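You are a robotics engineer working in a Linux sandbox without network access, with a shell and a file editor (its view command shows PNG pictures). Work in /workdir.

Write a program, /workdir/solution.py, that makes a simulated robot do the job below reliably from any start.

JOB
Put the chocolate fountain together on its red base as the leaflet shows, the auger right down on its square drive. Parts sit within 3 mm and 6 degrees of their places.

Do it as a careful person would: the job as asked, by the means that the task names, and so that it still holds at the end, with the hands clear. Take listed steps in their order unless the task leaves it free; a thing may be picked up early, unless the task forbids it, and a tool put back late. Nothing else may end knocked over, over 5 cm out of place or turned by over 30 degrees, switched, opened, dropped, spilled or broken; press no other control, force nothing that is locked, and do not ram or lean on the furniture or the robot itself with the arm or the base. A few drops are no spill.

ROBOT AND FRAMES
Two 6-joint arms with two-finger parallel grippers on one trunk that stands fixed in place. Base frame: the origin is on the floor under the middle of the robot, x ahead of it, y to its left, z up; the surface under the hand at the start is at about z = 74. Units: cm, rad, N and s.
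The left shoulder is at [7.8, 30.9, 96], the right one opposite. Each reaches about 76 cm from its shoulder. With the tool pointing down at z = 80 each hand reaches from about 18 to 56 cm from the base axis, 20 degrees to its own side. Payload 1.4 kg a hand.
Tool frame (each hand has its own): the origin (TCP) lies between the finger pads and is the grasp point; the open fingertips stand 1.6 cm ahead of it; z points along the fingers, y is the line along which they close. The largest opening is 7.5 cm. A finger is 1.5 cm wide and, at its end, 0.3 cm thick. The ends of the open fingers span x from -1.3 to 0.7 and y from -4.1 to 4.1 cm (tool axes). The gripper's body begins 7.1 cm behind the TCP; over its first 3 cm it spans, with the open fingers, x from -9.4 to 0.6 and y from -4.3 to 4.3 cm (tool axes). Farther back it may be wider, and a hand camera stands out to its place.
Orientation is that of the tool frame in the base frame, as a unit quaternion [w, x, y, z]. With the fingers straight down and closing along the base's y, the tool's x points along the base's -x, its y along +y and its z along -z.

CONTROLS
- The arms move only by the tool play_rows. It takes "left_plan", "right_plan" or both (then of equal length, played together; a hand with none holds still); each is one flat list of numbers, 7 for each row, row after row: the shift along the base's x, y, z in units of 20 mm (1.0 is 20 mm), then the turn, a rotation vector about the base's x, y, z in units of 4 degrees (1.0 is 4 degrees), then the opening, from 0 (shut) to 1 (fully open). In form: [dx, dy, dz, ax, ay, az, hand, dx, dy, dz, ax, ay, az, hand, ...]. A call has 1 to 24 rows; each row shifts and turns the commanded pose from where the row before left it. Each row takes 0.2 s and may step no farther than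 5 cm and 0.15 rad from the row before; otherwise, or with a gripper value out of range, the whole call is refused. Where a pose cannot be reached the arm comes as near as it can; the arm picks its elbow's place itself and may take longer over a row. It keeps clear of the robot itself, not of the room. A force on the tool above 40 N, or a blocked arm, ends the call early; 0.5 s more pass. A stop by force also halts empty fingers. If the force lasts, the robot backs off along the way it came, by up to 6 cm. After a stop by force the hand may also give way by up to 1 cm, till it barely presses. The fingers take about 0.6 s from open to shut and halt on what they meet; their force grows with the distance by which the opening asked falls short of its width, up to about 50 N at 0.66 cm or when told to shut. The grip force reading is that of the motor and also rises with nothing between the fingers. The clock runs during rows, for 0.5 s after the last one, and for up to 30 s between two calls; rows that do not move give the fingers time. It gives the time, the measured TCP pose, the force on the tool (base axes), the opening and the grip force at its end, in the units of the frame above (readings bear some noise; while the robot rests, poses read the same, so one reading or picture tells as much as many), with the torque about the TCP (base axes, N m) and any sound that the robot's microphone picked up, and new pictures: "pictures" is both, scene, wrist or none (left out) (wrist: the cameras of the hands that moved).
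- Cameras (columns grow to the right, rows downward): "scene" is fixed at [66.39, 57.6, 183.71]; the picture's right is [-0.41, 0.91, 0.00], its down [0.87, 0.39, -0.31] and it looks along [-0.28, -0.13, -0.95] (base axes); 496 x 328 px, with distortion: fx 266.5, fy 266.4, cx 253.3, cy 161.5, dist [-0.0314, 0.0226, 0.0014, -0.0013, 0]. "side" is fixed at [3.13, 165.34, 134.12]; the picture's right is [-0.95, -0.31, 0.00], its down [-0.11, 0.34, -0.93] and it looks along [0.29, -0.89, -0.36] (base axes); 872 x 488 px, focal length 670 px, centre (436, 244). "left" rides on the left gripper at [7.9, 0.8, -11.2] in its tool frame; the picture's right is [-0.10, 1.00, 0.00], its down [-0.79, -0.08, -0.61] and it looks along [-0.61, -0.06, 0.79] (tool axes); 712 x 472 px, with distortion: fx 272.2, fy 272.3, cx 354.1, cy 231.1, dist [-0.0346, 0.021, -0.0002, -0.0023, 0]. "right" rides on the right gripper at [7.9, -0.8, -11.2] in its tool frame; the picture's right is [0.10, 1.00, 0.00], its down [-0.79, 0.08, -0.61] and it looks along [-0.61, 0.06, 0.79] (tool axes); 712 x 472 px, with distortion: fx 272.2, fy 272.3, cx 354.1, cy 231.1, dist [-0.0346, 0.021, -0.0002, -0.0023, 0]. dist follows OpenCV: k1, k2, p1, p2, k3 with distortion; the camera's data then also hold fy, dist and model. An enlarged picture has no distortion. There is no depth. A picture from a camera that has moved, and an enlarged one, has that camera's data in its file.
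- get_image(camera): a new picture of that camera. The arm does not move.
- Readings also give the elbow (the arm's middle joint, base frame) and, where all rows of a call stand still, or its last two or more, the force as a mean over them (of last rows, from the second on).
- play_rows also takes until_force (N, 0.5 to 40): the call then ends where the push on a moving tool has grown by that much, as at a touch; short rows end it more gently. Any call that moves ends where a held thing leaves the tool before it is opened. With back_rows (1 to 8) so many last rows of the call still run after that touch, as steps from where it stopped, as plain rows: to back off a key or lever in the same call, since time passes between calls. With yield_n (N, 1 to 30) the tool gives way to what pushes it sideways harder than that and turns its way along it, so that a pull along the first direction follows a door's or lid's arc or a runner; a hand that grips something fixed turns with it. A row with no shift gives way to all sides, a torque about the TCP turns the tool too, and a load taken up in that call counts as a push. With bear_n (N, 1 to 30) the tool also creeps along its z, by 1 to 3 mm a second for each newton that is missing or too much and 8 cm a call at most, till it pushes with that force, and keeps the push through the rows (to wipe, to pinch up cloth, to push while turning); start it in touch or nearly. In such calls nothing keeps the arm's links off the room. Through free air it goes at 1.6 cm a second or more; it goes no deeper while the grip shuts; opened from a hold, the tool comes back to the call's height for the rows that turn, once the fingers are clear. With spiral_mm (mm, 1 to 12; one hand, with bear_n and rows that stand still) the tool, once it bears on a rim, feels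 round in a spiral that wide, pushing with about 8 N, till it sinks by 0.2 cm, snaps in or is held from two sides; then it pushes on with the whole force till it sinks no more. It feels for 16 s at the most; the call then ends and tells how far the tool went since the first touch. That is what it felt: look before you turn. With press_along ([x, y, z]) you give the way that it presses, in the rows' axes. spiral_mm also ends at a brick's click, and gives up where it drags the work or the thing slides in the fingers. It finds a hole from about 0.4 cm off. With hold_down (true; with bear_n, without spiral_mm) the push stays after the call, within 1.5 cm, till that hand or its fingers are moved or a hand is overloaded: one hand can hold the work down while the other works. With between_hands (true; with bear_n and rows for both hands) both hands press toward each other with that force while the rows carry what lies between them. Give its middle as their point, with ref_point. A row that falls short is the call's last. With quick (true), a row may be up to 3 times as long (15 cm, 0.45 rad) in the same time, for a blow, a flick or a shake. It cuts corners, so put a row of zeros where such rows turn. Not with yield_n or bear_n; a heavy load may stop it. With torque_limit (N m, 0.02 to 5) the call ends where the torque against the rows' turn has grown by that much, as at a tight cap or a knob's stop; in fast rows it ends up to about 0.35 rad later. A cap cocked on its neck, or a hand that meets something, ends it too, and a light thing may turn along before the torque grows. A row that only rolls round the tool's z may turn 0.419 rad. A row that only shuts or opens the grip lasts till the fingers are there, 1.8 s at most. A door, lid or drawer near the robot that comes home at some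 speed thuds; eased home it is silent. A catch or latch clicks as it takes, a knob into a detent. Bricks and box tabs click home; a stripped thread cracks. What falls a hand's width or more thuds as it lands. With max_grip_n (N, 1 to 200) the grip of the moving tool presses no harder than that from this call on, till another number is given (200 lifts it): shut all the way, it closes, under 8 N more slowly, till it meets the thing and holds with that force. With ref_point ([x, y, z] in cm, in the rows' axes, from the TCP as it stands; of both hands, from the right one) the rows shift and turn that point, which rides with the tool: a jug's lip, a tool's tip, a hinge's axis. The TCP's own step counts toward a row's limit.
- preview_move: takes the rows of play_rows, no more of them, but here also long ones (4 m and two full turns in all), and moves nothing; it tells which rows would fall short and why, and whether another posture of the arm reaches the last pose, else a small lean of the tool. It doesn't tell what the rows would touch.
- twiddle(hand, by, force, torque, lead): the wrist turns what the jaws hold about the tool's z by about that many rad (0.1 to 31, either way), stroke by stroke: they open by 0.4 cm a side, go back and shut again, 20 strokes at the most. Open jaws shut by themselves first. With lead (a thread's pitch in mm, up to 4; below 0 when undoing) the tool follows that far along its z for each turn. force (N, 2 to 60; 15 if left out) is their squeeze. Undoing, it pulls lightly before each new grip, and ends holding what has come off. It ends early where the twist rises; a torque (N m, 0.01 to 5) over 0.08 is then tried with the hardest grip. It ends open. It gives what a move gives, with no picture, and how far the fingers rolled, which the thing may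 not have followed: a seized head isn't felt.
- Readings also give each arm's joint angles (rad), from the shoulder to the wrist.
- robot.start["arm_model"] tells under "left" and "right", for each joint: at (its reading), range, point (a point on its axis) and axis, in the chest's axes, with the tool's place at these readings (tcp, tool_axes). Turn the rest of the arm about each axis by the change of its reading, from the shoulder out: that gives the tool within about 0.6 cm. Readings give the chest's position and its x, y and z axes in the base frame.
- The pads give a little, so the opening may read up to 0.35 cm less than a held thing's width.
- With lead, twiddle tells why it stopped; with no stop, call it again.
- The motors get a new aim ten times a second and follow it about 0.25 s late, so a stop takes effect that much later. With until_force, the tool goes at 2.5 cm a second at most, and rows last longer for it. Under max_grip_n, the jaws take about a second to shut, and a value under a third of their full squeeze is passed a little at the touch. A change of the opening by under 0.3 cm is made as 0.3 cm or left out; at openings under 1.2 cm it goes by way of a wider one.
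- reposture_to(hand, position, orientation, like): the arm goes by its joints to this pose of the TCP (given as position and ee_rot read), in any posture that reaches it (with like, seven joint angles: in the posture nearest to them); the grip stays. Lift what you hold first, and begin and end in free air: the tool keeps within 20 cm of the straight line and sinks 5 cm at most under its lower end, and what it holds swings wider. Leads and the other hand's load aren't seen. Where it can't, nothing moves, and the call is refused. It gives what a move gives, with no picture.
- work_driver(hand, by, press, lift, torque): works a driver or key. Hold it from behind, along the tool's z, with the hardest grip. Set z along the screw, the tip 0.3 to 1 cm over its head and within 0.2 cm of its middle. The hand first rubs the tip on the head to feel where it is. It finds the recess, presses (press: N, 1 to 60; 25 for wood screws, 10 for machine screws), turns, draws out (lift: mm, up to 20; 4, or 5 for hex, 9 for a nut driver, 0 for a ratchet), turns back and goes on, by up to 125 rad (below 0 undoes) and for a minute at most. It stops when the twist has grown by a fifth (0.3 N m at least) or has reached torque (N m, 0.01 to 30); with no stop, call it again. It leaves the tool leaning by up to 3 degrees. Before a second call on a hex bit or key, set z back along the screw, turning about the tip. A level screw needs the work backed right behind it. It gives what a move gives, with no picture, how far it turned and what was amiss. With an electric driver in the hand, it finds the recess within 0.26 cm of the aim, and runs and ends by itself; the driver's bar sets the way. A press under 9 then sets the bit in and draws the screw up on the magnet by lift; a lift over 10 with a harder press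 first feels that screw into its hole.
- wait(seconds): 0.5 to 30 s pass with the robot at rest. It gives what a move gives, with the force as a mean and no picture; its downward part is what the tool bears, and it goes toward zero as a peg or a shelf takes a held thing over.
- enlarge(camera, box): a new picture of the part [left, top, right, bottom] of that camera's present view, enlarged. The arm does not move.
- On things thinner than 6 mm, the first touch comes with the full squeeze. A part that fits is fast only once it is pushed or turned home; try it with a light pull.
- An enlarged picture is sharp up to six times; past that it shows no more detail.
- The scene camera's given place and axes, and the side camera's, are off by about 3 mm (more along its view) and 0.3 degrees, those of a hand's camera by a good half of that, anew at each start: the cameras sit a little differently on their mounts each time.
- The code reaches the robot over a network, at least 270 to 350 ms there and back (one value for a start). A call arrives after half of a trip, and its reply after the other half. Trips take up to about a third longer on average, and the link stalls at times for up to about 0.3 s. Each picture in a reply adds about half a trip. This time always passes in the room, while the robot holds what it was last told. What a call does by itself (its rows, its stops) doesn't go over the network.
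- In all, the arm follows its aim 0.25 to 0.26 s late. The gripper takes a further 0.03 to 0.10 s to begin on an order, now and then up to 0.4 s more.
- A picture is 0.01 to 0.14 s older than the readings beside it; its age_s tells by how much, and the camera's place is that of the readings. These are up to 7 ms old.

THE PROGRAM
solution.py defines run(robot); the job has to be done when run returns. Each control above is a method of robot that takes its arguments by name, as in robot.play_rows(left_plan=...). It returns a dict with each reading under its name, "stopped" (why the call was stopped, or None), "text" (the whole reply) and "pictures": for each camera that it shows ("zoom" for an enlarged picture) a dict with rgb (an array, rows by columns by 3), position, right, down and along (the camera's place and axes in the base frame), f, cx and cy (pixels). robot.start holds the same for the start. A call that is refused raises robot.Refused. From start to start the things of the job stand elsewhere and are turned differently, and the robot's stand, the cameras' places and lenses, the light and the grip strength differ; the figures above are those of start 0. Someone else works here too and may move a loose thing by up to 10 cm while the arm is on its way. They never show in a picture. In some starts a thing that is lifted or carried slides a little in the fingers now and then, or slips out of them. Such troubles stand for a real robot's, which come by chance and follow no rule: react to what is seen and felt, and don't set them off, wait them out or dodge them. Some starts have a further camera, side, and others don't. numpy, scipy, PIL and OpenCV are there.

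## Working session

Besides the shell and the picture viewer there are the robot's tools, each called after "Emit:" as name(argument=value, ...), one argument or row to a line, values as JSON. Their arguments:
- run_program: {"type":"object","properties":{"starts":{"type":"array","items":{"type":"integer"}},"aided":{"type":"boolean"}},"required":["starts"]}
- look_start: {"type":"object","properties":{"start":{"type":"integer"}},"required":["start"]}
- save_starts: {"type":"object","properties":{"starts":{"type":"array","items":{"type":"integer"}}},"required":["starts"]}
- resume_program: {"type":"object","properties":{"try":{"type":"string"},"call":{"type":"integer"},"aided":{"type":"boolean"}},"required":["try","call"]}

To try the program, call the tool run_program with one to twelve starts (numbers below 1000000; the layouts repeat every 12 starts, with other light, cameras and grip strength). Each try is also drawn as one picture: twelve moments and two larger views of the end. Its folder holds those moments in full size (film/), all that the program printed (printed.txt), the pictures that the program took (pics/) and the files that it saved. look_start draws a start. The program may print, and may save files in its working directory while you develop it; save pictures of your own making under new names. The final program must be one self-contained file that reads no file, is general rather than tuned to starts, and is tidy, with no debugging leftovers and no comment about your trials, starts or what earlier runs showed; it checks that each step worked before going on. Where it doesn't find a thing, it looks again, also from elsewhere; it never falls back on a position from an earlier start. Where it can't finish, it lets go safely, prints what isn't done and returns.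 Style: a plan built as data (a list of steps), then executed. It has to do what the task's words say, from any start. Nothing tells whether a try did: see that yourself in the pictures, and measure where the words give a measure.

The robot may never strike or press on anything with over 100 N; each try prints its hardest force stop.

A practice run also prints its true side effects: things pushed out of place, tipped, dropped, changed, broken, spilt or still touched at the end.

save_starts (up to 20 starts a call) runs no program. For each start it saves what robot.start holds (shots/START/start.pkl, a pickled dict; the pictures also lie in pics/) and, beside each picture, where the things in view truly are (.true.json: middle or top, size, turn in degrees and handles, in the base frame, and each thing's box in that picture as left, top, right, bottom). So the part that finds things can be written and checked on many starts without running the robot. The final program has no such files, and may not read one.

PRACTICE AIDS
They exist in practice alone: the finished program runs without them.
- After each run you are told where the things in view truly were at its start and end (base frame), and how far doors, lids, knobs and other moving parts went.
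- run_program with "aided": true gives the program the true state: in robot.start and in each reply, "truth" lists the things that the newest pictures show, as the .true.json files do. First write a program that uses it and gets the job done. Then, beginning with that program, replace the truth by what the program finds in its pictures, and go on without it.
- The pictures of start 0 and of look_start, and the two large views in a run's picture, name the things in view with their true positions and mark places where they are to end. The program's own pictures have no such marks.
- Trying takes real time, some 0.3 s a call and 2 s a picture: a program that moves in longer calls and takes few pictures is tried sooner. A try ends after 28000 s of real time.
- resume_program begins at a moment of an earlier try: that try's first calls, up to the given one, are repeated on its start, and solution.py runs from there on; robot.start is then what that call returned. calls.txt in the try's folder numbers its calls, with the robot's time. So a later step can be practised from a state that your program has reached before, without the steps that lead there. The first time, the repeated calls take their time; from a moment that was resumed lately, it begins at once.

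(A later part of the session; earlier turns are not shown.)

```bash
cd /workdir && cat src/c_vision.py src/d_chain.py src/d_plan.py
```

```text
# ------------------------------------------------------------------ vision

def gripper_solids(width):
    """The pieces of a gripper that block its camera's view, in the tool's frame."""
    half = width / 2
    corners = [(0.8, 0.45, 1.75), (-0.9, 0.45, 1.75), (0.8, 2.65, -5.9), (-6.5, 2.65, -5.9)]
    fingers = [Solid([(x, side * (half + y), z) for x, thick, z in corners for y in (-0.08, thick)])
               for side in (-1, 1)]
    body = Solid([(x, y, z) for x in (-9.4, 0.8) for y in (-5, 5) for z in (-20, -5.85)])
    rail = Solid([(x, y, z) for x in (-9.4, 0.8) for y in (-half - 2.7, half + 2.7)
                  for z in (-7.5, -5.85)])
    return fingers + [body, rail]


def camera_pose(picture):
    axes = np.array([picture["right"], picture["down"], picture["along"]], float).T
    return pose(picture["position"], Rotation.from_matrix(axes).as_matrix())


class View:
    """A picture without distortion, with the camera's pose and what rides in front of it."""

    BINS = 8

    def __init__(self, picture):
        self.pose, self.riders = camera_pose(picture), []
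        self.f = float(picture["f"])
        self.centre = np.array([picture["cx"], picture["cy"]], float) - 0.5
        image = picture["rgb"].astype(np.float32)
        self.size = np.array(image.shape[1::-1])
        valid = np.ones(image.shape[:2], np.float32)
        if picture.get("dist") is not None:
            (cx, cy), f = self.centre, self.f
            source = np.array([[f, 0, cx], [0, picture.get("fy", f), cy], [0, 0, 1]])
            target = np.array([[f, 0, cx], [0, f, cy], [0, 0, 1]])
            maps = cv2.initUndistortRectifyMap(source, np.array(picture["dist"], float), None,
                                               target, tuple(map(int, self.size)), cv2.CV_32FC1)
            image = cv2.remap(image, *maps, cv2.INTER_CUBIC, borderMode=cv2.BORDER_REPLICATE)
            valid = cv2.remap(valid, *maps, cv2.INTER_LINEAR)
        self.valid = cv2.erode((valid > 0.9).astype(np.uint8), np.ones((5, 5), np.uint8),
                               borderValue=0) > 0
        self.image = cv2.GaussianBlur(16 * np.sqrt(np.clip(image, 0, 255) + 12), (0, 0), 0.6)
        across = np.linalg.norm(self.image[:, 2:] - self.image[:, :-2], axis=2)
        self.grain = 1.2 + 0.75 * float(np.percentile(across, 40))

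    @property
    def eye(self):
        return self.pose[:3, 3]

    def project(self, points):
        q = (np.asarray(points, float) - self.eye) @ self.pose[:3, :3]
        return self.centre + self.f * q[..., :2] / np.maximum(q[..., 2:], 1e-3)

    def shows(self, pixels):
        at = np.round(np.clip(pixels, 0, self.size - 1)).astype(int)
        return self.valid[at[..., 1], at[..., 0]]

    def bins(self, normals):
        angles = np.arctan2(normals[:, 1], normals[:, 0])
        return np.round(angles / np.pi * self.BINS).astype(int) % self.BINS

    @cached_property
    def edge_maps(self):
        """For each direction, how clearly an edge runs across it at each pixel (0 to 1)."""
        smooth = cv2.GaussianBlur(self.image, (0, 0), 0.8)
        gx, gy = (cv2.Sobel(smooth, -1, *order) / 4 for order in ((1, 0), (0, 1)))
        xx, xy, yy = (gx * gx).sum(2), (gx * gy).sum(2), (gy * gy).sum(2)
        angles = (np.arange(self.BINS) * np.pi / self.BINS).astype(np.float32)
        power = [np.sqrt(np.maximum(c * c * xx + 2 * c * s * xy + s * s * yy, 0))
                 for c, s in zip(np.cos(angles), np.sin(angles))]
        maps = []
        for k in range(self.BINS):
            clear = np.maximum(power[k] - 1.6 * power[(k + self.BINS // 2) % self.BINS], 0)
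            clear = clear * clear / (clear * clear + (2 * self.grain) ** 2) * self.valid
            maps.append(cv2.GaussianBlur(clear.astype(np.float32), (0, 0), 0.9))
        return np.array(maps)

    @cached_property
    def loose_maps(self):
        """The same, forgiving a pixel's error."""
        return np.array([cv2.dilate(plane, np.ones((3, 3), np.uint8)) for plane in self.edge_maps])

    def find_edges(self, pixels, normals, reach):
        """Offsets and weights of the edges along each normal."""
        steps = np.arange(-reach - 1.5, reach + 1.6, 0.5)
        tangents = normals[:, ::-1] * [1, -1]
        line = pixels[:, None] + steps[None, :, None] * normals[:, None]
        profile = sum(cv2.remap(self.image, (line + k * tangents[:, None]).astype(np.float32),
                                None, cv2.INTER_LINEAR, borderMode=cv2.BORDER_REPLICATE)
                      for k in (-1.3, 0, 1.3)) / 3
        slope = np.linalg.norm(profile[:, 3:] - profile[:, :-3], axis=2)
        left, mid, right = slope[:, :-2], slope[:, 1:-1], slope[:, 2:]
        peak = (mid > left) & (mid >= right)
        offsets = (steps[1:-4] + 0.75
                   + 0.25 * (left - right) / np.minimum(left + right - 2 * mid, -1e-6) * peak)
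        return offsets, peak * mid ** 3 / (mid ** 3 + (1.6 * self.grain) ** 3)


def outline(view, parts, others=(), most=600):
    """Points and tangents of those edges of some placed parts that are in plain view."""
    points, tangents = [], []
    for shape, T in parts:
        eye = apply(inv(T), view.eye)
        distance = np.linalg.norm(eye - [0, 0, shape.height / 2])
        p, t = shape.edges(eye, max(0.04, 3 * distance / view.f))
        points.append(apply(T, p))
        tangents.append(t @ T[:3, :3].T)
    points, tangents = np.vstack(points), np.vstack(tangents)
    keep = np.flatnonzero(view.shows(view.project(points))
                          & ((points - view.eye) @ view.pose[:3, 2] > 1))
    keep = keep[::1 + len(keep) // (2 * most)]
    for shape, T in [*parts, *others, *((s, view.pose @ T) for s, T in view.riders)]:
        if len(keep):
            back = inv(T)
            keep = keep[~shape.hides(apply(back, view.eye), apply(back, points[keep]))]
    return points[keep], tangents[keep]


def in_picture(view, points, tangents):
    """Pixels and normals of an outline."""
    pixels = view.project(points)
    return pixels, unit(view.project(points + 0.01 * tangents) - pixels)[:, ::-1] * [1, -1]


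def best_shifts(view, pixels, normals, reach, count):
    """The picture shifts under which an outline lies best on the picture's edges."""
    side = 2 * reach + 1
    total = np.zeros((side, side), np.float32)
    for (x, y), k in zip(np.round(pixels).astype(int) - reach, view.bins(normals)):
        patch = view.edge_maps[k, max(y, 0):max(y + side, 0), max(x, 0):max(x + side, 0)]
        top, left = max(-y, 0), max(-x, 0)
        total[top:top + patch.shape[0], left:left + patch.shape[1]] += patch
    ys, xs = np.nonzero(total >= cv2.dilate(total, np.ones((5, 5), np.uint8)))
    order = np.argsort(-total[ys, xs])[:count]
    return [(total[ys[i], xs[i]] / len(pixels), np.array([xs[i], ys[i]]) - reach) for i in order]


class Fit:
    """The rigid motion that lays the edges of some placed parts on a picture's edges.

    The motion is a twist about the first part's origin, and the prior is its covariance.
    Support is the share of the outline that the picture bears out.
    """

    FEWEST = 15

    def __init__(self, view, parts, prior, others=()):
        self.view, self.start, self.others = view, list(parts), list(others)
        self.pivot = self.start[0][1][:3, 3]
        self.prior = self.doubt = prior + 1e-10 * np.eye(6)
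        self.stiffness = np.linalg.inv(self.prior)
        self.twist, self.support, self.count = np.zeros(6), 0.0, 0

    @property
    def motion(self):
        return twisted(self.twist, self.pivot)

    @property
    def parts(self):
        motion = self.motion
        return [(shape, motion @ T) for shape, T in self.start]

    @property
    def pose(self):
        return self.motion @ self.start[0][1]

    @property
    def merit(self):
        surprise = self.twist @ self.stiffness @ self.twist
        return self.support * min(1, self.count / 40) - 0.003 * surprise

    def slopes(self, points):
        """Derivative of each point's pixel by the twist."""
        view = self.view
        q = (points - view.eye) @ view.pose[:3, :3]
        by_shift = view.f / q[:, 2, None, None] * (
            view.pose[:3, :2].T - (q[:, :2] / q[:, 2:])[:, :, None] * view.pose[:3, 2])
        arm = points - self.pivot - self.twist[:3]
        return np.concatenate([by_shift, np.cross(arm[:, None], by_shift)], 2)

    def pull(self, points, normals, pixels, weigh):
        """Move the outline toward the edges that weigh() chooses beside some pixels."""
        own = apply(inv(self.motion), points)
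        for _ in range(4):
            moved = apply(self.motion, own)
            gap, weight = weigh(((pixels - self.view.project(moved)) * normals).sum(1))
            slope = np.einsum("ni,nij->nj", normals, self.slopes(moved))
            weighted = slope.T * weight * min(1.0, 120 / len(points))
            self.doubt = np.linalg.inv(weighted @ slope + self.stiffness)
            self.twist = self.twist + self.doubt @ (weighted @ gap - self.stiffness @ self.twist)

    def refine(self, widths=(2.5, 1.6, 1.0, 0.7)):
        for width in widths:
            points, tangents = outline(self.view, self.parts, self.others)
            self.count, self.support = len(points), 0.0
            if self.count < self.FEWEST:
                break
            pixels, normals = in_picture(self.view, points, tangents)
            offsets, strength = self.view.find_edges(pixels, normals, np.ceil(2.5 * width))

            def weigh(moved):
                gaps = offsets + moved[:, None]
                liking = strength * np.exp(-0.5 * (gaps / width) ** 2)
                best = np.arange(len(gaps)), liking.argmax(1)
                self.support = float(liking[best].mean())
                return gaps[best], liking[best] / width ** 2

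            self.pull(points, normals, pixels, weigh)
        return self

    def search(self, tries=3):
        """Look for the parts all over the prior's spread, then refine."""
        view, seeds = self.view, []
        points, _ = outline(view, self.parts, self.others, most=150)
        if len(points) < self.FEWEST:
            return self
        slope = self.slopes(points)
        middle = slope.mean(0)
        scatter = middle @ self.prior @ middle.T
        reach = int(np.clip(3 * np.sqrt(np.linalg.eigvalsh(scatter)[-1]), 3, 150))
        gain = self.prior @ middle.T @ np.linalg.inv(scatter + 1e-6 * np.eye(2))
        values, vectors = np.linalg.eigh(self.prior - gain @ middle @ self.prior)
        root = vectors * np.sqrt(np.maximum(values, 0))
        _, blur, ways = np.linalg.svd(slope.reshape(-1, 6) @ root / np.sqrt(len(points)),
                                      full_matrices=False)
        ranges = [np.linspace(-2, 2, 2 * int(min(most, b / 1.2)) + 1) * (b >= 1.2)
                  for b, most in zip(blur, (4, 2))]
        for a, b in product(*ranges):
            self.twist = root @ (a * ways[0] + b * ways[1])
            points, tangents = outline(view, self.parts, self.others, most=150)
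            if len(points) >= self.FEWEST:
                pixels, normals = in_picture(view, points, tangents)
                seeds += [(score, self.twist, points, normals, pixels + shift)
                          for score, shift in best_shifts(view, pixels, normals, reach, 2)]
        self.twist = np.zeros(6)
        best = copy(self).refine()
        for _, twist, *outlined in sorted(seeds, key=lambda seed: -seed[0])[:tries]:
            trial = copy(self)
            trial.twist = twist
            trial.pull(*outlined, lambda gap: (gap, np.full(len(gap), 0.2)))
            best = max(best, trial.refine(), key=lambda fit: fit.merit)
        return best


def scan(view, parts, centre, reach):
    """Slide some parts over the table near a point: (score, shift) of each patch's best place."""
    distance = np.linalg.norm(view.eye - [*centre[:2], TABLE])
    patches = int(np.ceil(2 * reach / (0.12 * distance)))
    half = reach / patches
    ticks = np.linspace(-half, half, int(2 * half * view.f / (3 * distance)) + 2)
    offsets = np.array([(x, y, 0) for x in ticks for y in ticks])
    found = []
    for middle in product(np.linspace(half - reach, reach - half, patches), repeat=2):
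        shift = np.r_[centre[:2] + middle - parts[0][1][:2, 3], 0]
        points, tangents = outline(view, [(s, shifted(T, shift)) for s, T in parts], most=70)
        if len(points) >= Fit.FEWEST:
            bins = view.bins(in_picture(view, points, tangents)[1])
            at = np.clip(view.project(points + offsets[:, None]) + 0.5, 0, view.size - 1).astype(int)
            scores = view.loose_maps[bins, at[..., 1], at[..., 0]].sum(1) / (len(points) + 5)
            found.append((scores.max(), shift + offsets[scores.argmax()]))
    return found


# -------------------------------------------------------------- kinematics

JOINTS = [0, 1, 3, 4, 5, 6]


def turn_about(axis, angles):
    return Rotation.from_rotvec(np.multiply.outer(angles, np.eye(3)[axis])).as_matrix()


class Chain:
    """An arm's nominal geometry: a yaw, three pitches, a wrist yaw and a roll."""

    STRAIGHT = np.array([0, 0, np.pi / 2, 0, np.pi / 2, 0])

    def __init__(self, start, side):
        model = start["arm_model"][side]
        at, points, axes = (np.array(model[k], float)[JOINTS] for k in ("at", "point", "axis"))
        self.limits = np.array(model["range"], float)[JOINTS].T
        link = pose(start["chest position"], np.array(start["chest axes"]).T)
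        for i in range(6):
            step = about(points[i], rot(unit(axes[i]) * (self.STRAIGHT[i] - at[i])))
            points[i], axes[i] = apply(link, points[i]), link[:3, :3] @ axes[i]
            link = link @ step
        tool = link @ pose(model["tcp"], np.array(model["tool_axes"]).T)
        wrist = np.array([points[4, 0], points[0, 1], points[5, 2]])
        self.signs = np.sign(axes[np.arange(6), [2, 1, 1, 1, 2, 0]])
        self.hub = np.array([*points[0, :2], points[1, 2]])
        self.links = np.diff([self.hub, *points[1:4], wrist], axis=0) * [1, 0, 1]
        self.square = np.round(tool[:3, :3])
        self.grip = self.square.T @ (tool[:3, 3] - wrist)

    def frames(self, q):
        """Tool poses, and each joint's point and axis, for rows of joint angles."""
        a = (np.atleast_2d(q) - self.STRAIGHT) * self.signs
        R = turn_about(2, a[:, 0])
        points, axes = [np.tile(self.hub, (len(a), 1))], [R[:, :, 2]]
        for i, axis in zip((1, 2, 3, 4), (1, 1, 1, 2)):
            points.append(points[-1] + R @ self.links[i - 1])
            axes.append(R[:, :, axis])
            R = R @ turn_about(axis, a[:, i])
        points.append(points[-1])
        axes.append(R[:, :, 0])
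        R = R @ turn_about(0, a[:, 5]) @ self.square
        T = np.tile(np.eye(4), (len(a), 1, 1))
        T[:, :3, :3], T[:, :3, 3] = R, points[-1] + R @ self.grip
        return T, np.stack(points, 1), np.stack(axes, 1) * self.signs[:, None]

    def forward(self, q):
        return self.frames(q)[0][0]

    def jacobian(self, q):
        T, points, axes = (part[0] for part in self.frames(q))
        return np.vstack([np.cross(axes, T[:3, 3] - points).T, axes.T])

    def inverse(self, T):
        """Joint angles for rows of tool poses, and by how much the arm could stretch more."""
        T = np.reshape(T, (-1, 4, 4))
        wrist = T[:, :3, 3] - T[:, :3, :3] @ self.grip - self.hub
        swivel = np.arctan2(wrist[:, 1], wrist[:, 0])
        M = turn_about(2, -swivel) @ T[:, :3, :3] @ self.square.T
        pitch, side = np.arctan2(-M[:, 2, 0], M[:, 0, 0]), np.arcsin(np.clip(M[:, 1, 0], -1, 1))
        roll = np.arctan2(-M[:, 1, 2], M[:, 1, 1])
        shoulder, upper, fore, hand = self.links[:, 0] - 1j * self.links[:, 2]
        span = (np.hypot(wrist[:, 0], wrist[:, 1]) - 1j * wrist[:, 2]
                - shoulder - hand * np.exp(1j * pitch))
        cosine = (abs(span) ** 2 + abs(upper) ** 2 - abs(fore) ** 2) / (2 * abs(span) * abs(upper))
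        lift = np.angle(span / upper) - np.arccos(np.clip(cosine, -1, 1))
        bend = np.angle((span - upper * np.exp(1j * lift)) / fore)
        a = wrap(np.c_[swivel, lift, bend - lift, pitch - bend, side, roll])
        return a * self.signs + self.STRAIGHT, abs(upper) + abs(fore) - abs(span)


def tool_axes(heading, tilt):
    """Fingers down, then tipped toward the heading; the camera sits on the other side."""
    return rot(heading * UP) @ rot([0, -tilt, 0]) @ np.diag([-1.0, 1, -1])


# ---------------------------------------------------------------- the plan

# A grip: the height on the part's axis, the point of the finger that goes there, the part's
# width at that height, and the hand's tilts from the axis (degrees), the most favoured first.
Grip = namedtuple("Grip", "height touch width tilts")
CORNER, PAD = (0.7, 0, 1.6), (-0.2, 0, 0.5)

# A step: the part, the height of its foot over the base's when it is home, the heights of its
# foot at which it may catch on the way down, the ways to hold it, and ways to pinch it with the
# very fingertips that will do for sliding it nearer.
Step = namedtuple("Step", "part seat gates grips pinches", defaults=[()])

PLAN = [
    Step("bowl", 7.0, (9.8, 8.3), [Grip(0.65, CORNER, 3.3, (38, 44, 30, 50, 20, 56))]),
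    Step("auger", 8.7, (10.2, 9.7), [Grip(14.9, PAD, 1.04, (32, 25, 40, 15, 48, 56, 5, 70))]),
    Step("tower", 7.4, (25.1, 21.7, 20.0, 8.8), [Grip(10.6, PAD, 3.8, (45, 51, 38, 57, 65, 75))]),
    Step("large", 11.4, (25.1, 21.1, 17.6, 14.5), [Grip(2.25, CORNER, 5.1, (54, 58, 45, 30, 15))]),
    Step("middle", 14.55, (25.1, 21.1, 17.6), [Grip(2.25, CORNER, 4.6, (45, 52, 38, 58, 25, 10))]),
    Step("small", 17.65, (25.1, 21.1), [Grip(2.25, CORNER, 4.1, (45, 52, 38, 56, 60, 25, 10))]),
    Step("crown", 21.7, (25.1, 22.8), [Grip(2.7, PAD, 5.4, (42, 48, 34, 54, 22, 10))],
         [Grip(2.7, (0.2 - 0.5 * short, 0, 1.3 + 0.87 * short), 5.4, (56, 60))
          for short in (0, 0.6, 1.2, 1.6, 2.0)]),
]
```

```bash
cd /workdir && cat src/e_arm.py src/f_planner.py
```

```text
# ------------------------------------------------------------------ one arm

class Setback(Exception):
    """A step did not work and has to be looked at again."""


def hand_balls(width):
    """Balls (x, y, z, radius) that stand for a hand, in the tool's frame."""
    finger = [(0.38, 0.15, 1.28, 0.32), (-0.45, 0.15, 1.28, 0.32), (0.3, 0.3, 0.3, 0.4),
              (-0.9, 0.3, 0.3, 0.4), (0.1, 0.5, -1, 0.6), (-1.4, 0.5, -1, 0.6),
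              (-0.1, 0.8, -2.5, 0.8), (-2.2, 0.8, -2.5, 0.8),
              *((x, 1.1, -4.3, 1.1) for x in (-0.4, -2.2, -4)),
              *((x, 1.2, -6.5, 1.3) for x in (-0.6, -3, -5.5, -8))]
    return np.array([*((x, side * (width / 2 + y), z, r) for x, y, z, r in finger for side in (-1, 1)),
                     *((x, y, -8.2, 1.15) for x in np.linspace(-8.4, -0.4, 7) for y in (-1, 1)),
                     *((x, y, -8.4, 1.5) for x in (-8, -4.4, -0.8) for y in (-3.2, 3.2)),
                     (-8, 0, -10.5, 2.2), (-4.4, 0, -10.8, 3.3), (-4.4, 0, -13.8, 3.2),
                     (0.5, 0, -12.2, 1.2), (3, 0, -12.2, 1.2), (5.5, 0, -12.2, 1.4),
                     (8.7, 0, -12.1, 1.75)])


class Arm:
    """One arm: its readings, what the pictures have shown of its errors, and its moves.

    The errors are a twist of its stand, each joint's zero and backlash, a twist of the hand
    and a further one that drifts as the arm moves.
    """

    STAND, ZERO, LASH, HAND, DRIFT = (slice(6 * i, 6 * i + 6) for i in range(5))
    ERRORS = 30
    WIDEST = 7.5

    def __init__(self, robot, side):
        self.robot, self.side, self.chain = robot, side, Chain(robot.start, side)
        self.errors = np.zeros(self.ERRORS)
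        self.errors[self.LASH] = np.array([0.1, 0.1, 0.03, 0.03, 0.06, 0.03]) * DEG
        self.friction = np.array([4.0, 15, 13, 12, 11, 9]) / 1000
        self.sag, self.slack = np.zeros(6), np.zeros(6)
        self.q, self.width = self.reading(robot.start)
        self.aim, self.opening, self.travel = self.q, self.WIDEST, 0.0
        self.mount = inv(self.chain.forward(self.q)) @ camera_pose(robot.start["pictures"][side])
        self.load, self.hold = None, None

    def reading(self, reply):
        """The joint angles, made finer with the tool's pose, and the fingers' gap."""
        w, *xyz = reply[self.side + "_ee_rot"]
        q = np.array(reply[self.side + "_joint angles"], float)[JOINTS]
        T, scale = self.chain.forward(q), np.array([1, 1, 1, 20, 20, 20])
        miss = np.r_[reply[self.side + "_position"] - T[:3, 3],
                     rotvec(Rotation.from_quat([*xyz, w]).as_matrix() @ T[:3, :3].T)] * scale
        J = self.chain.jacobian(q) * scale[:, None]
        return q + np.linalg.solve(J.T @ J + 30 * np.eye(6), J.T @ miss), reply[self.side + "_width"]

    def first_doubt(self):
        """Covariance of the errors: turns of some degrees that shift the tool but little."""
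        doubt = np.zeros((self.ERRORS, self.ERRORS))
        for part, block in ((self.STAND, spread(1.5, 1.5)),
                            (self.ZERO, np.eye(6) * (2.5 * DEG) ** 2),
                            (self.LASH, np.eye(6) * (0.06 * DEG) ** 2),
                            (self.HAND, spread(0.25, 0.4)), (self.DRIFT, DRIFT)):
            doubt[part, part] = block
        H = self.slopes(self.tool[:3, 3])[:3]
        return doubt - doubt @ H.T @ np.linalg.solve(H @ doubt @ H.T + 0.8 * np.eye(3), H @ doubt)

    def ends(self):
        return (twisted(self.errors[self.STAND], self.chain.hub),
                twisted(self.errors[self.HAND] + self.errors[self.DRIFT], np.zeros(3)))

    @property
    def angles(self):
        """The joint angles less the backlash."""
        return self.q - self.errors[self.LASH] * self.slack

    @property
    def tool(self):
        """Where the tool truly is."""
        stand, hand = self.ends()
        return stand @ self.chain.forward(self.angles + self.errors[self.ZERO]) @ hand

    def slopes(self, pivot):
        """How the tool's true pose, as a twist about a pivot, changes with the errors."""
        tool = self.tool
        to_pivot = lever(tool[:3, 3], pivot)
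        joints = to_pivot @ self.chain.jacobian(self.angles + self.errors[self.ZERO])
        hand = to_pivot @ np.kron(np.eye(2), tool[:3, :3])
        return np.hstack([lever(self.chain.hub, pivot), joints, -joints * self.slack, hand, hand])

    def solve(self, tools):
        """Joint angles for true tool poses, and how much farther the arm could stretch."""
        stand, hand = self.ends()
        q, stretch = self.chain.inverse(inv(stand) @ tools @ inv(hand))
        return q - self.errors[self.ZERO], stretch

    def balls(self, tools, width):
        """Centres and radii of the balls that stand for the hand and the arm at some poses."""
        hand = hand_balls(width)
        _, points, axes = self.chain.frames(self.solve(tools)[0] + self.errors[self.ZERO])
        elbow, pitch, wrist = points[:, 2], points[:, 3], points[:, 4]
        links = [wrist, wrist + 6.5 * axes[:, 4] * self.chain.signs[4],
                 *(pitch + share * (elbow - pitch) for share in (0, 0.2, 0.4, 0.6, 0.8, 1))]
        return (np.concatenate([hand[:, :3] @ tools[:, :3, :3].swapaxes(1, 2) + tools[:, None, :3, 3],
                                apply(self.ends()[0], np.stack(links, 1))], 1),
                np.r_[hand[:, 3], np.full(len(links), 4.3)])

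    def line(self, start, goal, pace, turn=0.1):
        """Tool poses from one to another, round the shoulder, slow at both ends."""
        hub, places, tilts = self.chain.hub, [], []
        for T in (start, goal):
            x, y, z = T[:3, 3] - hub
            bearing, heading = np.arctan2(y, x), np.arctan2(-T[0, 1], T[1, 1])
            places.append([bearing, np.hypot(x, y), z, bearing + wrap(heading - bearing)])
            tilts.append(rot(-heading * UP) @ T[:3, :3])
        first, change = np.array(places[0]), np.subtract(places[1], places[0])
        tip = rotvec(tilts[1] @ tilts[0].T)
        length = np.linalg.norm([change[0] * max(first[1], places[1][1]), *change[1:3]])
        count = int(np.ceil(max(length / pace, np.hypot(change[3], np.linalg.norm(tip)) / turn, 0.1)))
        steps = np.r_[0.4, 0.8, np.ones(count - 1), 0.7, 0.35] if count > 1 else np.ones(1)
        path = []
        for share in np.cumsum(steps) / steps.sum():
            bearing, radius, z, heading = first + share * change
            path.append(pose(hub + [radius * np.cos(bearing), radius * np.sin(bearing), z],
                             rot(heading * UP) @ rot(share * tip) @ tilts[0]))

    def follow(self, path, learn=True):
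        """Go through true tool poses, leading each joint by its friction and backlash."""
        at, aim, way, aims = self.angles, self.aim, np.zeros(6), []
        for target in np.clip(self.solve(path)[0], *self.chain.limits):
            moves = abs(target - at) > LEAST_STEP
            way, at = np.where(moves, np.sign(target - at), way), np.where(moves, target, at)
            lead = self.sag + way * (self.friction + self.errors[self.LASH])
            aim = np.where(moves, target + lead, aim)
            aims.append(aim)
        self.play(aims)
        if learn:
            short = np.clip(at - self.angles, -0.012, 0.012) * abs(way)
            self.sag = self.sag + 0.45 * short
            self.friction = np.clip(self.friction + 0.2 * short * way, 0.002, 0.03)

    def play(self, aims):
        """Send rows that command the joints to each aim in turn."""
        last, rows = self.chain.forward(self.aim), []
        for T in self.chain.frames(np.array(aims))[0]:
            row = np.r_[(T[:3, 3] - last[:3, 3]) / 2, rotvec(T[:3, :3] @ last[:3, :3].T) / (4 * DEG)]
            count = 1 + int(max(np.linalg.norm(row[:3]) / 2.4, np.linalg.norm(row[3:]) / 2.1))
            rows += [[*(row / count), self.opening / self.WIDEST]] * count
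            last = T
        self.aim = aims[-1]
        for chunk in np.array_split(np.array(rows), 1 + (len(rows) - 1) // 24):
            reply = self.robot.play_rows(**{self.side + "_plan": chunk.ravel().tolist()})
            self.take(reply)
            if reply["stopped"]:
                self.aim = self.q
                raise Setback(f"the {self.side} arm was stopped: {reply['stopped']}")

    def take(self, reply):
        q, self.width = self.reading(reply)
        self.slack = np.clip(self.slack + (q - self.q) / (0.12 * DEG), -1, 1)
        self.travel += float(np.linalg.norm(q - self.q))
        self.q = q

    def move(self, goal, pace=2.5, learn=True):
        self.follow(self.line(self.tool, goal, pace), learn)

    def settle(self, goal, within, point=(0, 0, 0), pace=1.0, tries=4):
        """Move to a pose and correct till a point of the tool is within (sideways, up) of its place."""
        for _ in range(tries):
            miss = apply(goal, point) - apply(self.tool, point)
            askew = np.linalg.norm(rotvec(goal[:3, :3] @ self.tool[:3, :3].T))
            if np.hypot(*miss[:2]) < within[0] and abs(miss[2]) < within[1] and askew < 1.2 * DEG:
                break
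            self.move(goal, pace)

    def open_to(self, width):
        self.opening = float(np.clip(width, 0, self.WIDEST))
        self.play([self.aim])


DRIFT = spread(0.08, 0.12)
LEAST_STEP = np.array([0.7, 1.5, 1.5, 2, 2, 4]) / 1000


# ---------------------------------------------------------------- planning

TURNS = np.arange(36) * 10 * DEG
OPENING = 2.2
COLUMN = Shape([(0, 0, 0), (6, 0, 0), (6, 14, 0), (0, 14, 0)])
ROBOT = [(Post([(12, 52, 0), (12, 52, 7)]), pose([3.7, 0, 82.4])),
         (COLUMN, pose([6, 30, 88])), (COLUMN, pose([6, -30, 88]))]

Choice = namedtuple("Choice", "cost arm grasp grip")


def backed(tools, share=1.0):
    """Tool poses drawn up and a little back, clear of what lay between the fingers."""
    return shifted(tools, share * (6 * UP - tools[..., :3, 2] * [1.5, 1.5, 0]))


def seat_of(step, poses):
    """Where a part is to end."""
    guide = "drive" if step.part == "auger" and "drive" in poses else "base"
    return pose([*poses["base"][:2, 3], poses["base"][2, 3] + step.seat],
                rot(yaw(poses[guide]) * UP))


def rise_of(step, T, poses):
    """How far a part has to be lifted from a pose to come free."""
    on_base = np.hypot(*(T[:2, 3] - poses["base"][:2, 3])) < 2
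    return max(2.6, on_base * (poses["base"][2, 3] + step.gates[0] + 1.3 - T[2, 3]))


def grasps_of(step):
    """Tool poses in the part's frame, by kind and turn; each kind's cost and grip."""
    kinds = [(grip, tilt) for grip in step.grips for tilt in grip.tilts]
    first = np.array([pose([0, 0, grip.height], tool_axes(0, tilt * DEG)) @ pose(np.negative(grip.touch))
                      for grip, tilt in kinds])
    return spun(TURNS) @ first[:, None], 0.25 * np.arange(len(kinds)), [grip for grip, _ in kinds]


def room(arm, tools, width, poses, close=(), load=None):
    """The least gap that each tool pose leaves: to the things, and to the table and close things."""
    centres, radii = arm.balls(tools, width)
    if load is not None:
        shape, hold = load
        rims = np.vstack([spun(TURNS[::2])[:, :3, :3] @ (r, 0, z) for r, z in zip(shape.r, shape.z) if r])
        points = apply(hold, rims) @ tools[:, :3, :3].swapaxes(1, 2) + tools[:, None, :3, 3]
        centres, radii = np.concatenate([centres, points], 1), np.r_[radii, np.full(len(rims), 0.1)]
    gaps = np.array([np.full(len(tools), 9.0), (centres[..., 2] - radii).min(1) - TABLE])
    for name, shape, T in [*((n, BULK[n], T) for n, T in poses.items()), *((None, *r) for r in ROBOT)]:
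        own = apply(inv(T), centres)
        near = (np.hypot(own[..., 0], own[..., 1]) - radii < shape.radius + 5) & (
            abs(own[..., 2] - shape.height / 2) - radii < shape.height / 2 + 5)
        gap = np.full(near.shape, 9.0)
        gap[near] = shape.distance(own[near])
        kind = int(name in close)
        gaps[kind] = np.minimum(gaps[kind], (gap - radii).min(1))
    return gaps


def strain(arm, tools):
    """The cost of the arm's postures; infinite where it cannot take them."""
    q, stretch = arm.solve(tools)
    leeway = np.minimum(q - arm.chain.limits[0], arm.chain.limits[1] - q).min(1)
    cost = (0.8 / np.maximum(stretch, 0.1) + 0.1 / np.maximum(leeway, 0.01)
            + 0.6 * (q[:, 4] - np.pi / 2) ** 2 + 0.2 * q[:, 5] ** 2)
    return np.where((stretch > 0.15) & (leeway > 0.05), cost, np.inf)


def handling(arm, step, T, tools, width, poses):
    """The cost of taking or leaving a part at a pose with each of some tool poses."""
    rise = rise_of(step, T, poses)
    others = {name: P for name, P in poses.items() if name != step.part}
    ways = [(backed(tools, share), {**others, step.part: T}) for share in (0, 0.5, 1)]
    ways += [(shifted(tools, share * rise * UP), others) for share in (0.5, 1)]
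    cost = np.max([strain(arm, way) for way, _ in ways], 0)
    cost[abs(tools[:, 2, 1]) > 0.1] = np.inf
    crowding = np.zeros(len(tools))
    for way, things in ways:
        free = np.isfinite(cost + crowding)
        if free.any():
            wide, tight = room(arm, way[free], min(width + OPENING, arm.WIDEST), things, [step.part])
            crowding[free] = np.maximum(crowding[free], np.where(
                (wide > 0.5) & (tight > 0), 0.6 * np.maximum(2.2 - wide, 0) ** 2, np.inf))
    return cost + crowding


def grasp_costs(arm, step, T, poses, wanted=None):
    """The cost of handling a part at a pose, by kind of grasp and turn."""
    grasps, _, grips = grasps_of(step)
    costs = np.full(grasps.shape[:2], np.inf)
    for grip in step.grips:
        kinds = np.array([g is grip for g in grips]) & (True if wanted is None else wanted)
        if kinds.any():
            costs[kinds] = handling(arm, step, T, (T @ grasps[kinds]).reshape(-1, 4, 4), grip.width,
                                    poses).reshape(-1, len(TURNS))
    return costs


def cheapest(arm, step, costs):
    grasps, liking, grips = grasps_of(step)
    costs = costs + liking[:, None]
    kind, turn = np.unravel_index(costs.argmin(), costs.shape)
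    return Choice(costs[kind, turn], arm, grasps[kind, turn], grips[kind])


def seating_costs(arm, step, poses):
    """The cost of putting a part in its place, by the grasp that holds it."""
    costs = grasp_costs(arm, step, seat_of(step, poses), poses)
    period = len(TURNS) // 4 if step.part == "auger" and "drive" in poses else 1
    return np.min([np.roll(costs, k, 1) for k in range(0, len(TURNS), period)], 0)


def direct_way(step, T, poses, seating):
    """The best grasp that takes a part from a pose straight to its place."""
    return min((cheapest(arm, step, costs + grasp_costs(arm, step, T, poses, np.isfinite(costs).any(1)))
                for arm, costs in seating.items()), key=lambda choice: choice.cost)


def free_spots(step, poses, ground, spots):
    """Those spots that lie on the table's known ground and leave a part clear of other things."""
    radius = BULK[step.part].radius
    spots = spots[ground.distance(spots) < 0.5 - min(radius, 3.5)]
    for name, T in poses.items():
        for height in (0.5, 2, 4) if name != step.part else ():
            spots = spots[BULK[name].distance(apply(inv(T), spots + height * UP)) > radius + 2]
            spots = spots[np.hypot(*(spots - T[:3, 3])[:, :2].T) > radius + 2]
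    return spots


def way_round(arms, step, poses, later, ground):
    """The best grasp and spot for first moving a part to where it can be taken later on."""
    T = poses[step.part]
    seating = {arm: seating_costs(arm, step, later) for arm in arms}
    taking = {arm: grasp_costs(arm, step, T, poses) for arm in arms}
    able = [arm for arm in arms if np.isfinite(taking[arm]).any()]
    placing = [arm for arm in arms if np.isfinite(seating[arm]).any()]
    best = Choice(np.inf, None, None, None), None
    if not able or not placing:
        return best
    spots = free_spots(step, poses, ground, np.array(
        [(x, y, TABLE) for x in np.arange(20, 80, 3.0) for y in np.arange(-60, 90, 3.0)]))
    awkward = sum(np.min([np.maximum(abs(np.hypot(*(spots - arm.chain.hub)[:, :2].T) - 48) - 10, 0)
                          for arm in group], 0) for group in (able, placing))
    order = np.argsort(awkward + 0.15 * np.linalg.norm(spots - T[:3, 3], axis=1))
    for rank, spot in enumerate(spots[order][:60]):
        if rank >= 12 and best[0].cost < np.inf:
            break
        onward = direct_way(step, pose(spot), later, seating).cost
        for arm in able if onward < best[0].cost else ():
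            leaving = grasp_costs(arm, step, pose(spot), poses, np.isfinite(taking[arm]).any(1))
            choice = cheapest(arm, step, taking[arm] + leaving.min(1)[:, None] + onward)
            if choice.cost < best[0].cost:
                best = choice, pose(spot)
    return best


def way_nearer(arms, step, poses, ground):
    """The best pinch and spot for sliding a part to where a proper grasp reaches it."""
    T, pinching = poses[step.part], step._replace(grips=step.pinches)
    best = Choice(np.inf, None, None, None), None
    ring = np.vstack([spun(TURNS[::2])[:, :3, 0] * length for length in (2.5, 4.5, 7)])
    for arm in arms if step.pinches and lean(T) < 0.1 else ():
        taking = grasp_costs(arm, pinching, T, poses)
        kinds = np.isfinite(taking).any(1)
        for spot in free_spots(step, poses, ground, T[:3, 3] + ring) if kinds.any() else ():
            onward = min(cheapest(a, step, grasp_costs(a, step, pose(spot), poses)).cost for a in arms)
            if onward < best[0].cost:
                way = [shifted(T, share * (spot - T[:3, 3])) for share in (0.5, 1)]
                costs = np.max([grasp_costs(arm, pinching, P, poses, kinds) for P in way], 0)
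                choice = cheapest(arm, pinching, np.maximum(taking, costs) + onward)
                if choice.cost < best[0].cost:
                    best = choice, way[-1]
    return best


def route(arm, start, goal, width, poses, load=None, margin=2.0):
    """The shortest of some paths over the things that keeps clear of them all."""
    hub = arm.chain.hub

    def raised(T, height, radius):
        out = (T[:3, 3] - hub) * [1, 1, 0]
        return shifted(T, (height - T[2, 3]) * UP + out * min(0, radius / np.linalg.norm(out) - 1))

    def gaps(path):
        wide, low = room(arm, path, width, poses, load=load)
        return np.minimum(wide, low + 0.5)

    ways = [[]]
    for radius, height in product((99, 62, 54, 46, 38), np.arange(max(start[2, 3], goal[2, 3]), 122, 3)):
        ends = [raised(T, height, radius) for T in (start, goal)]
        ways += [ends, ends[:1], ends[1:]]
    ways = [[start, *way, goal] for way in ways]
    ways.sort(key=lambda way: np.linalg.norm(np.diff(np.array(way)[:, :3, 3], axis=0), axis=1).sum())
    at_ends, best = gaps(np.array([start, goal])), (-np.inf, None)
    for way in ways:
        if not np.isfinite(strain(arm, np.array(way[1:]))).all():
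            continue
        path = np.vstack([arm.line(a, b, 2.2) for a, b in zip(way, way[1:]) if not np.allclose(a, b)]
                         or [goal[None]])
        if np.isfinite(strain(arm, path[min(3, len(path) - 1):])).all():
            need = np.min([gap - 0.3 + 0.15 * np.linalg.norm(path[:, :3, 3] - T[:3, 3], axis=1)
                           for gap, T in zip(at_ends, (start, goal))], 0)
            spare = (gaps(path) - np.minimum(need, margin)).min()
            if spare >= 0:
                return path
            best = max(best, (spare, path), key=lambda option: option[0])
    if best[0] < -0.5 * margin:
        raise Setback(f"the {arm.side} arm finds no free way")
    return best[1]
```

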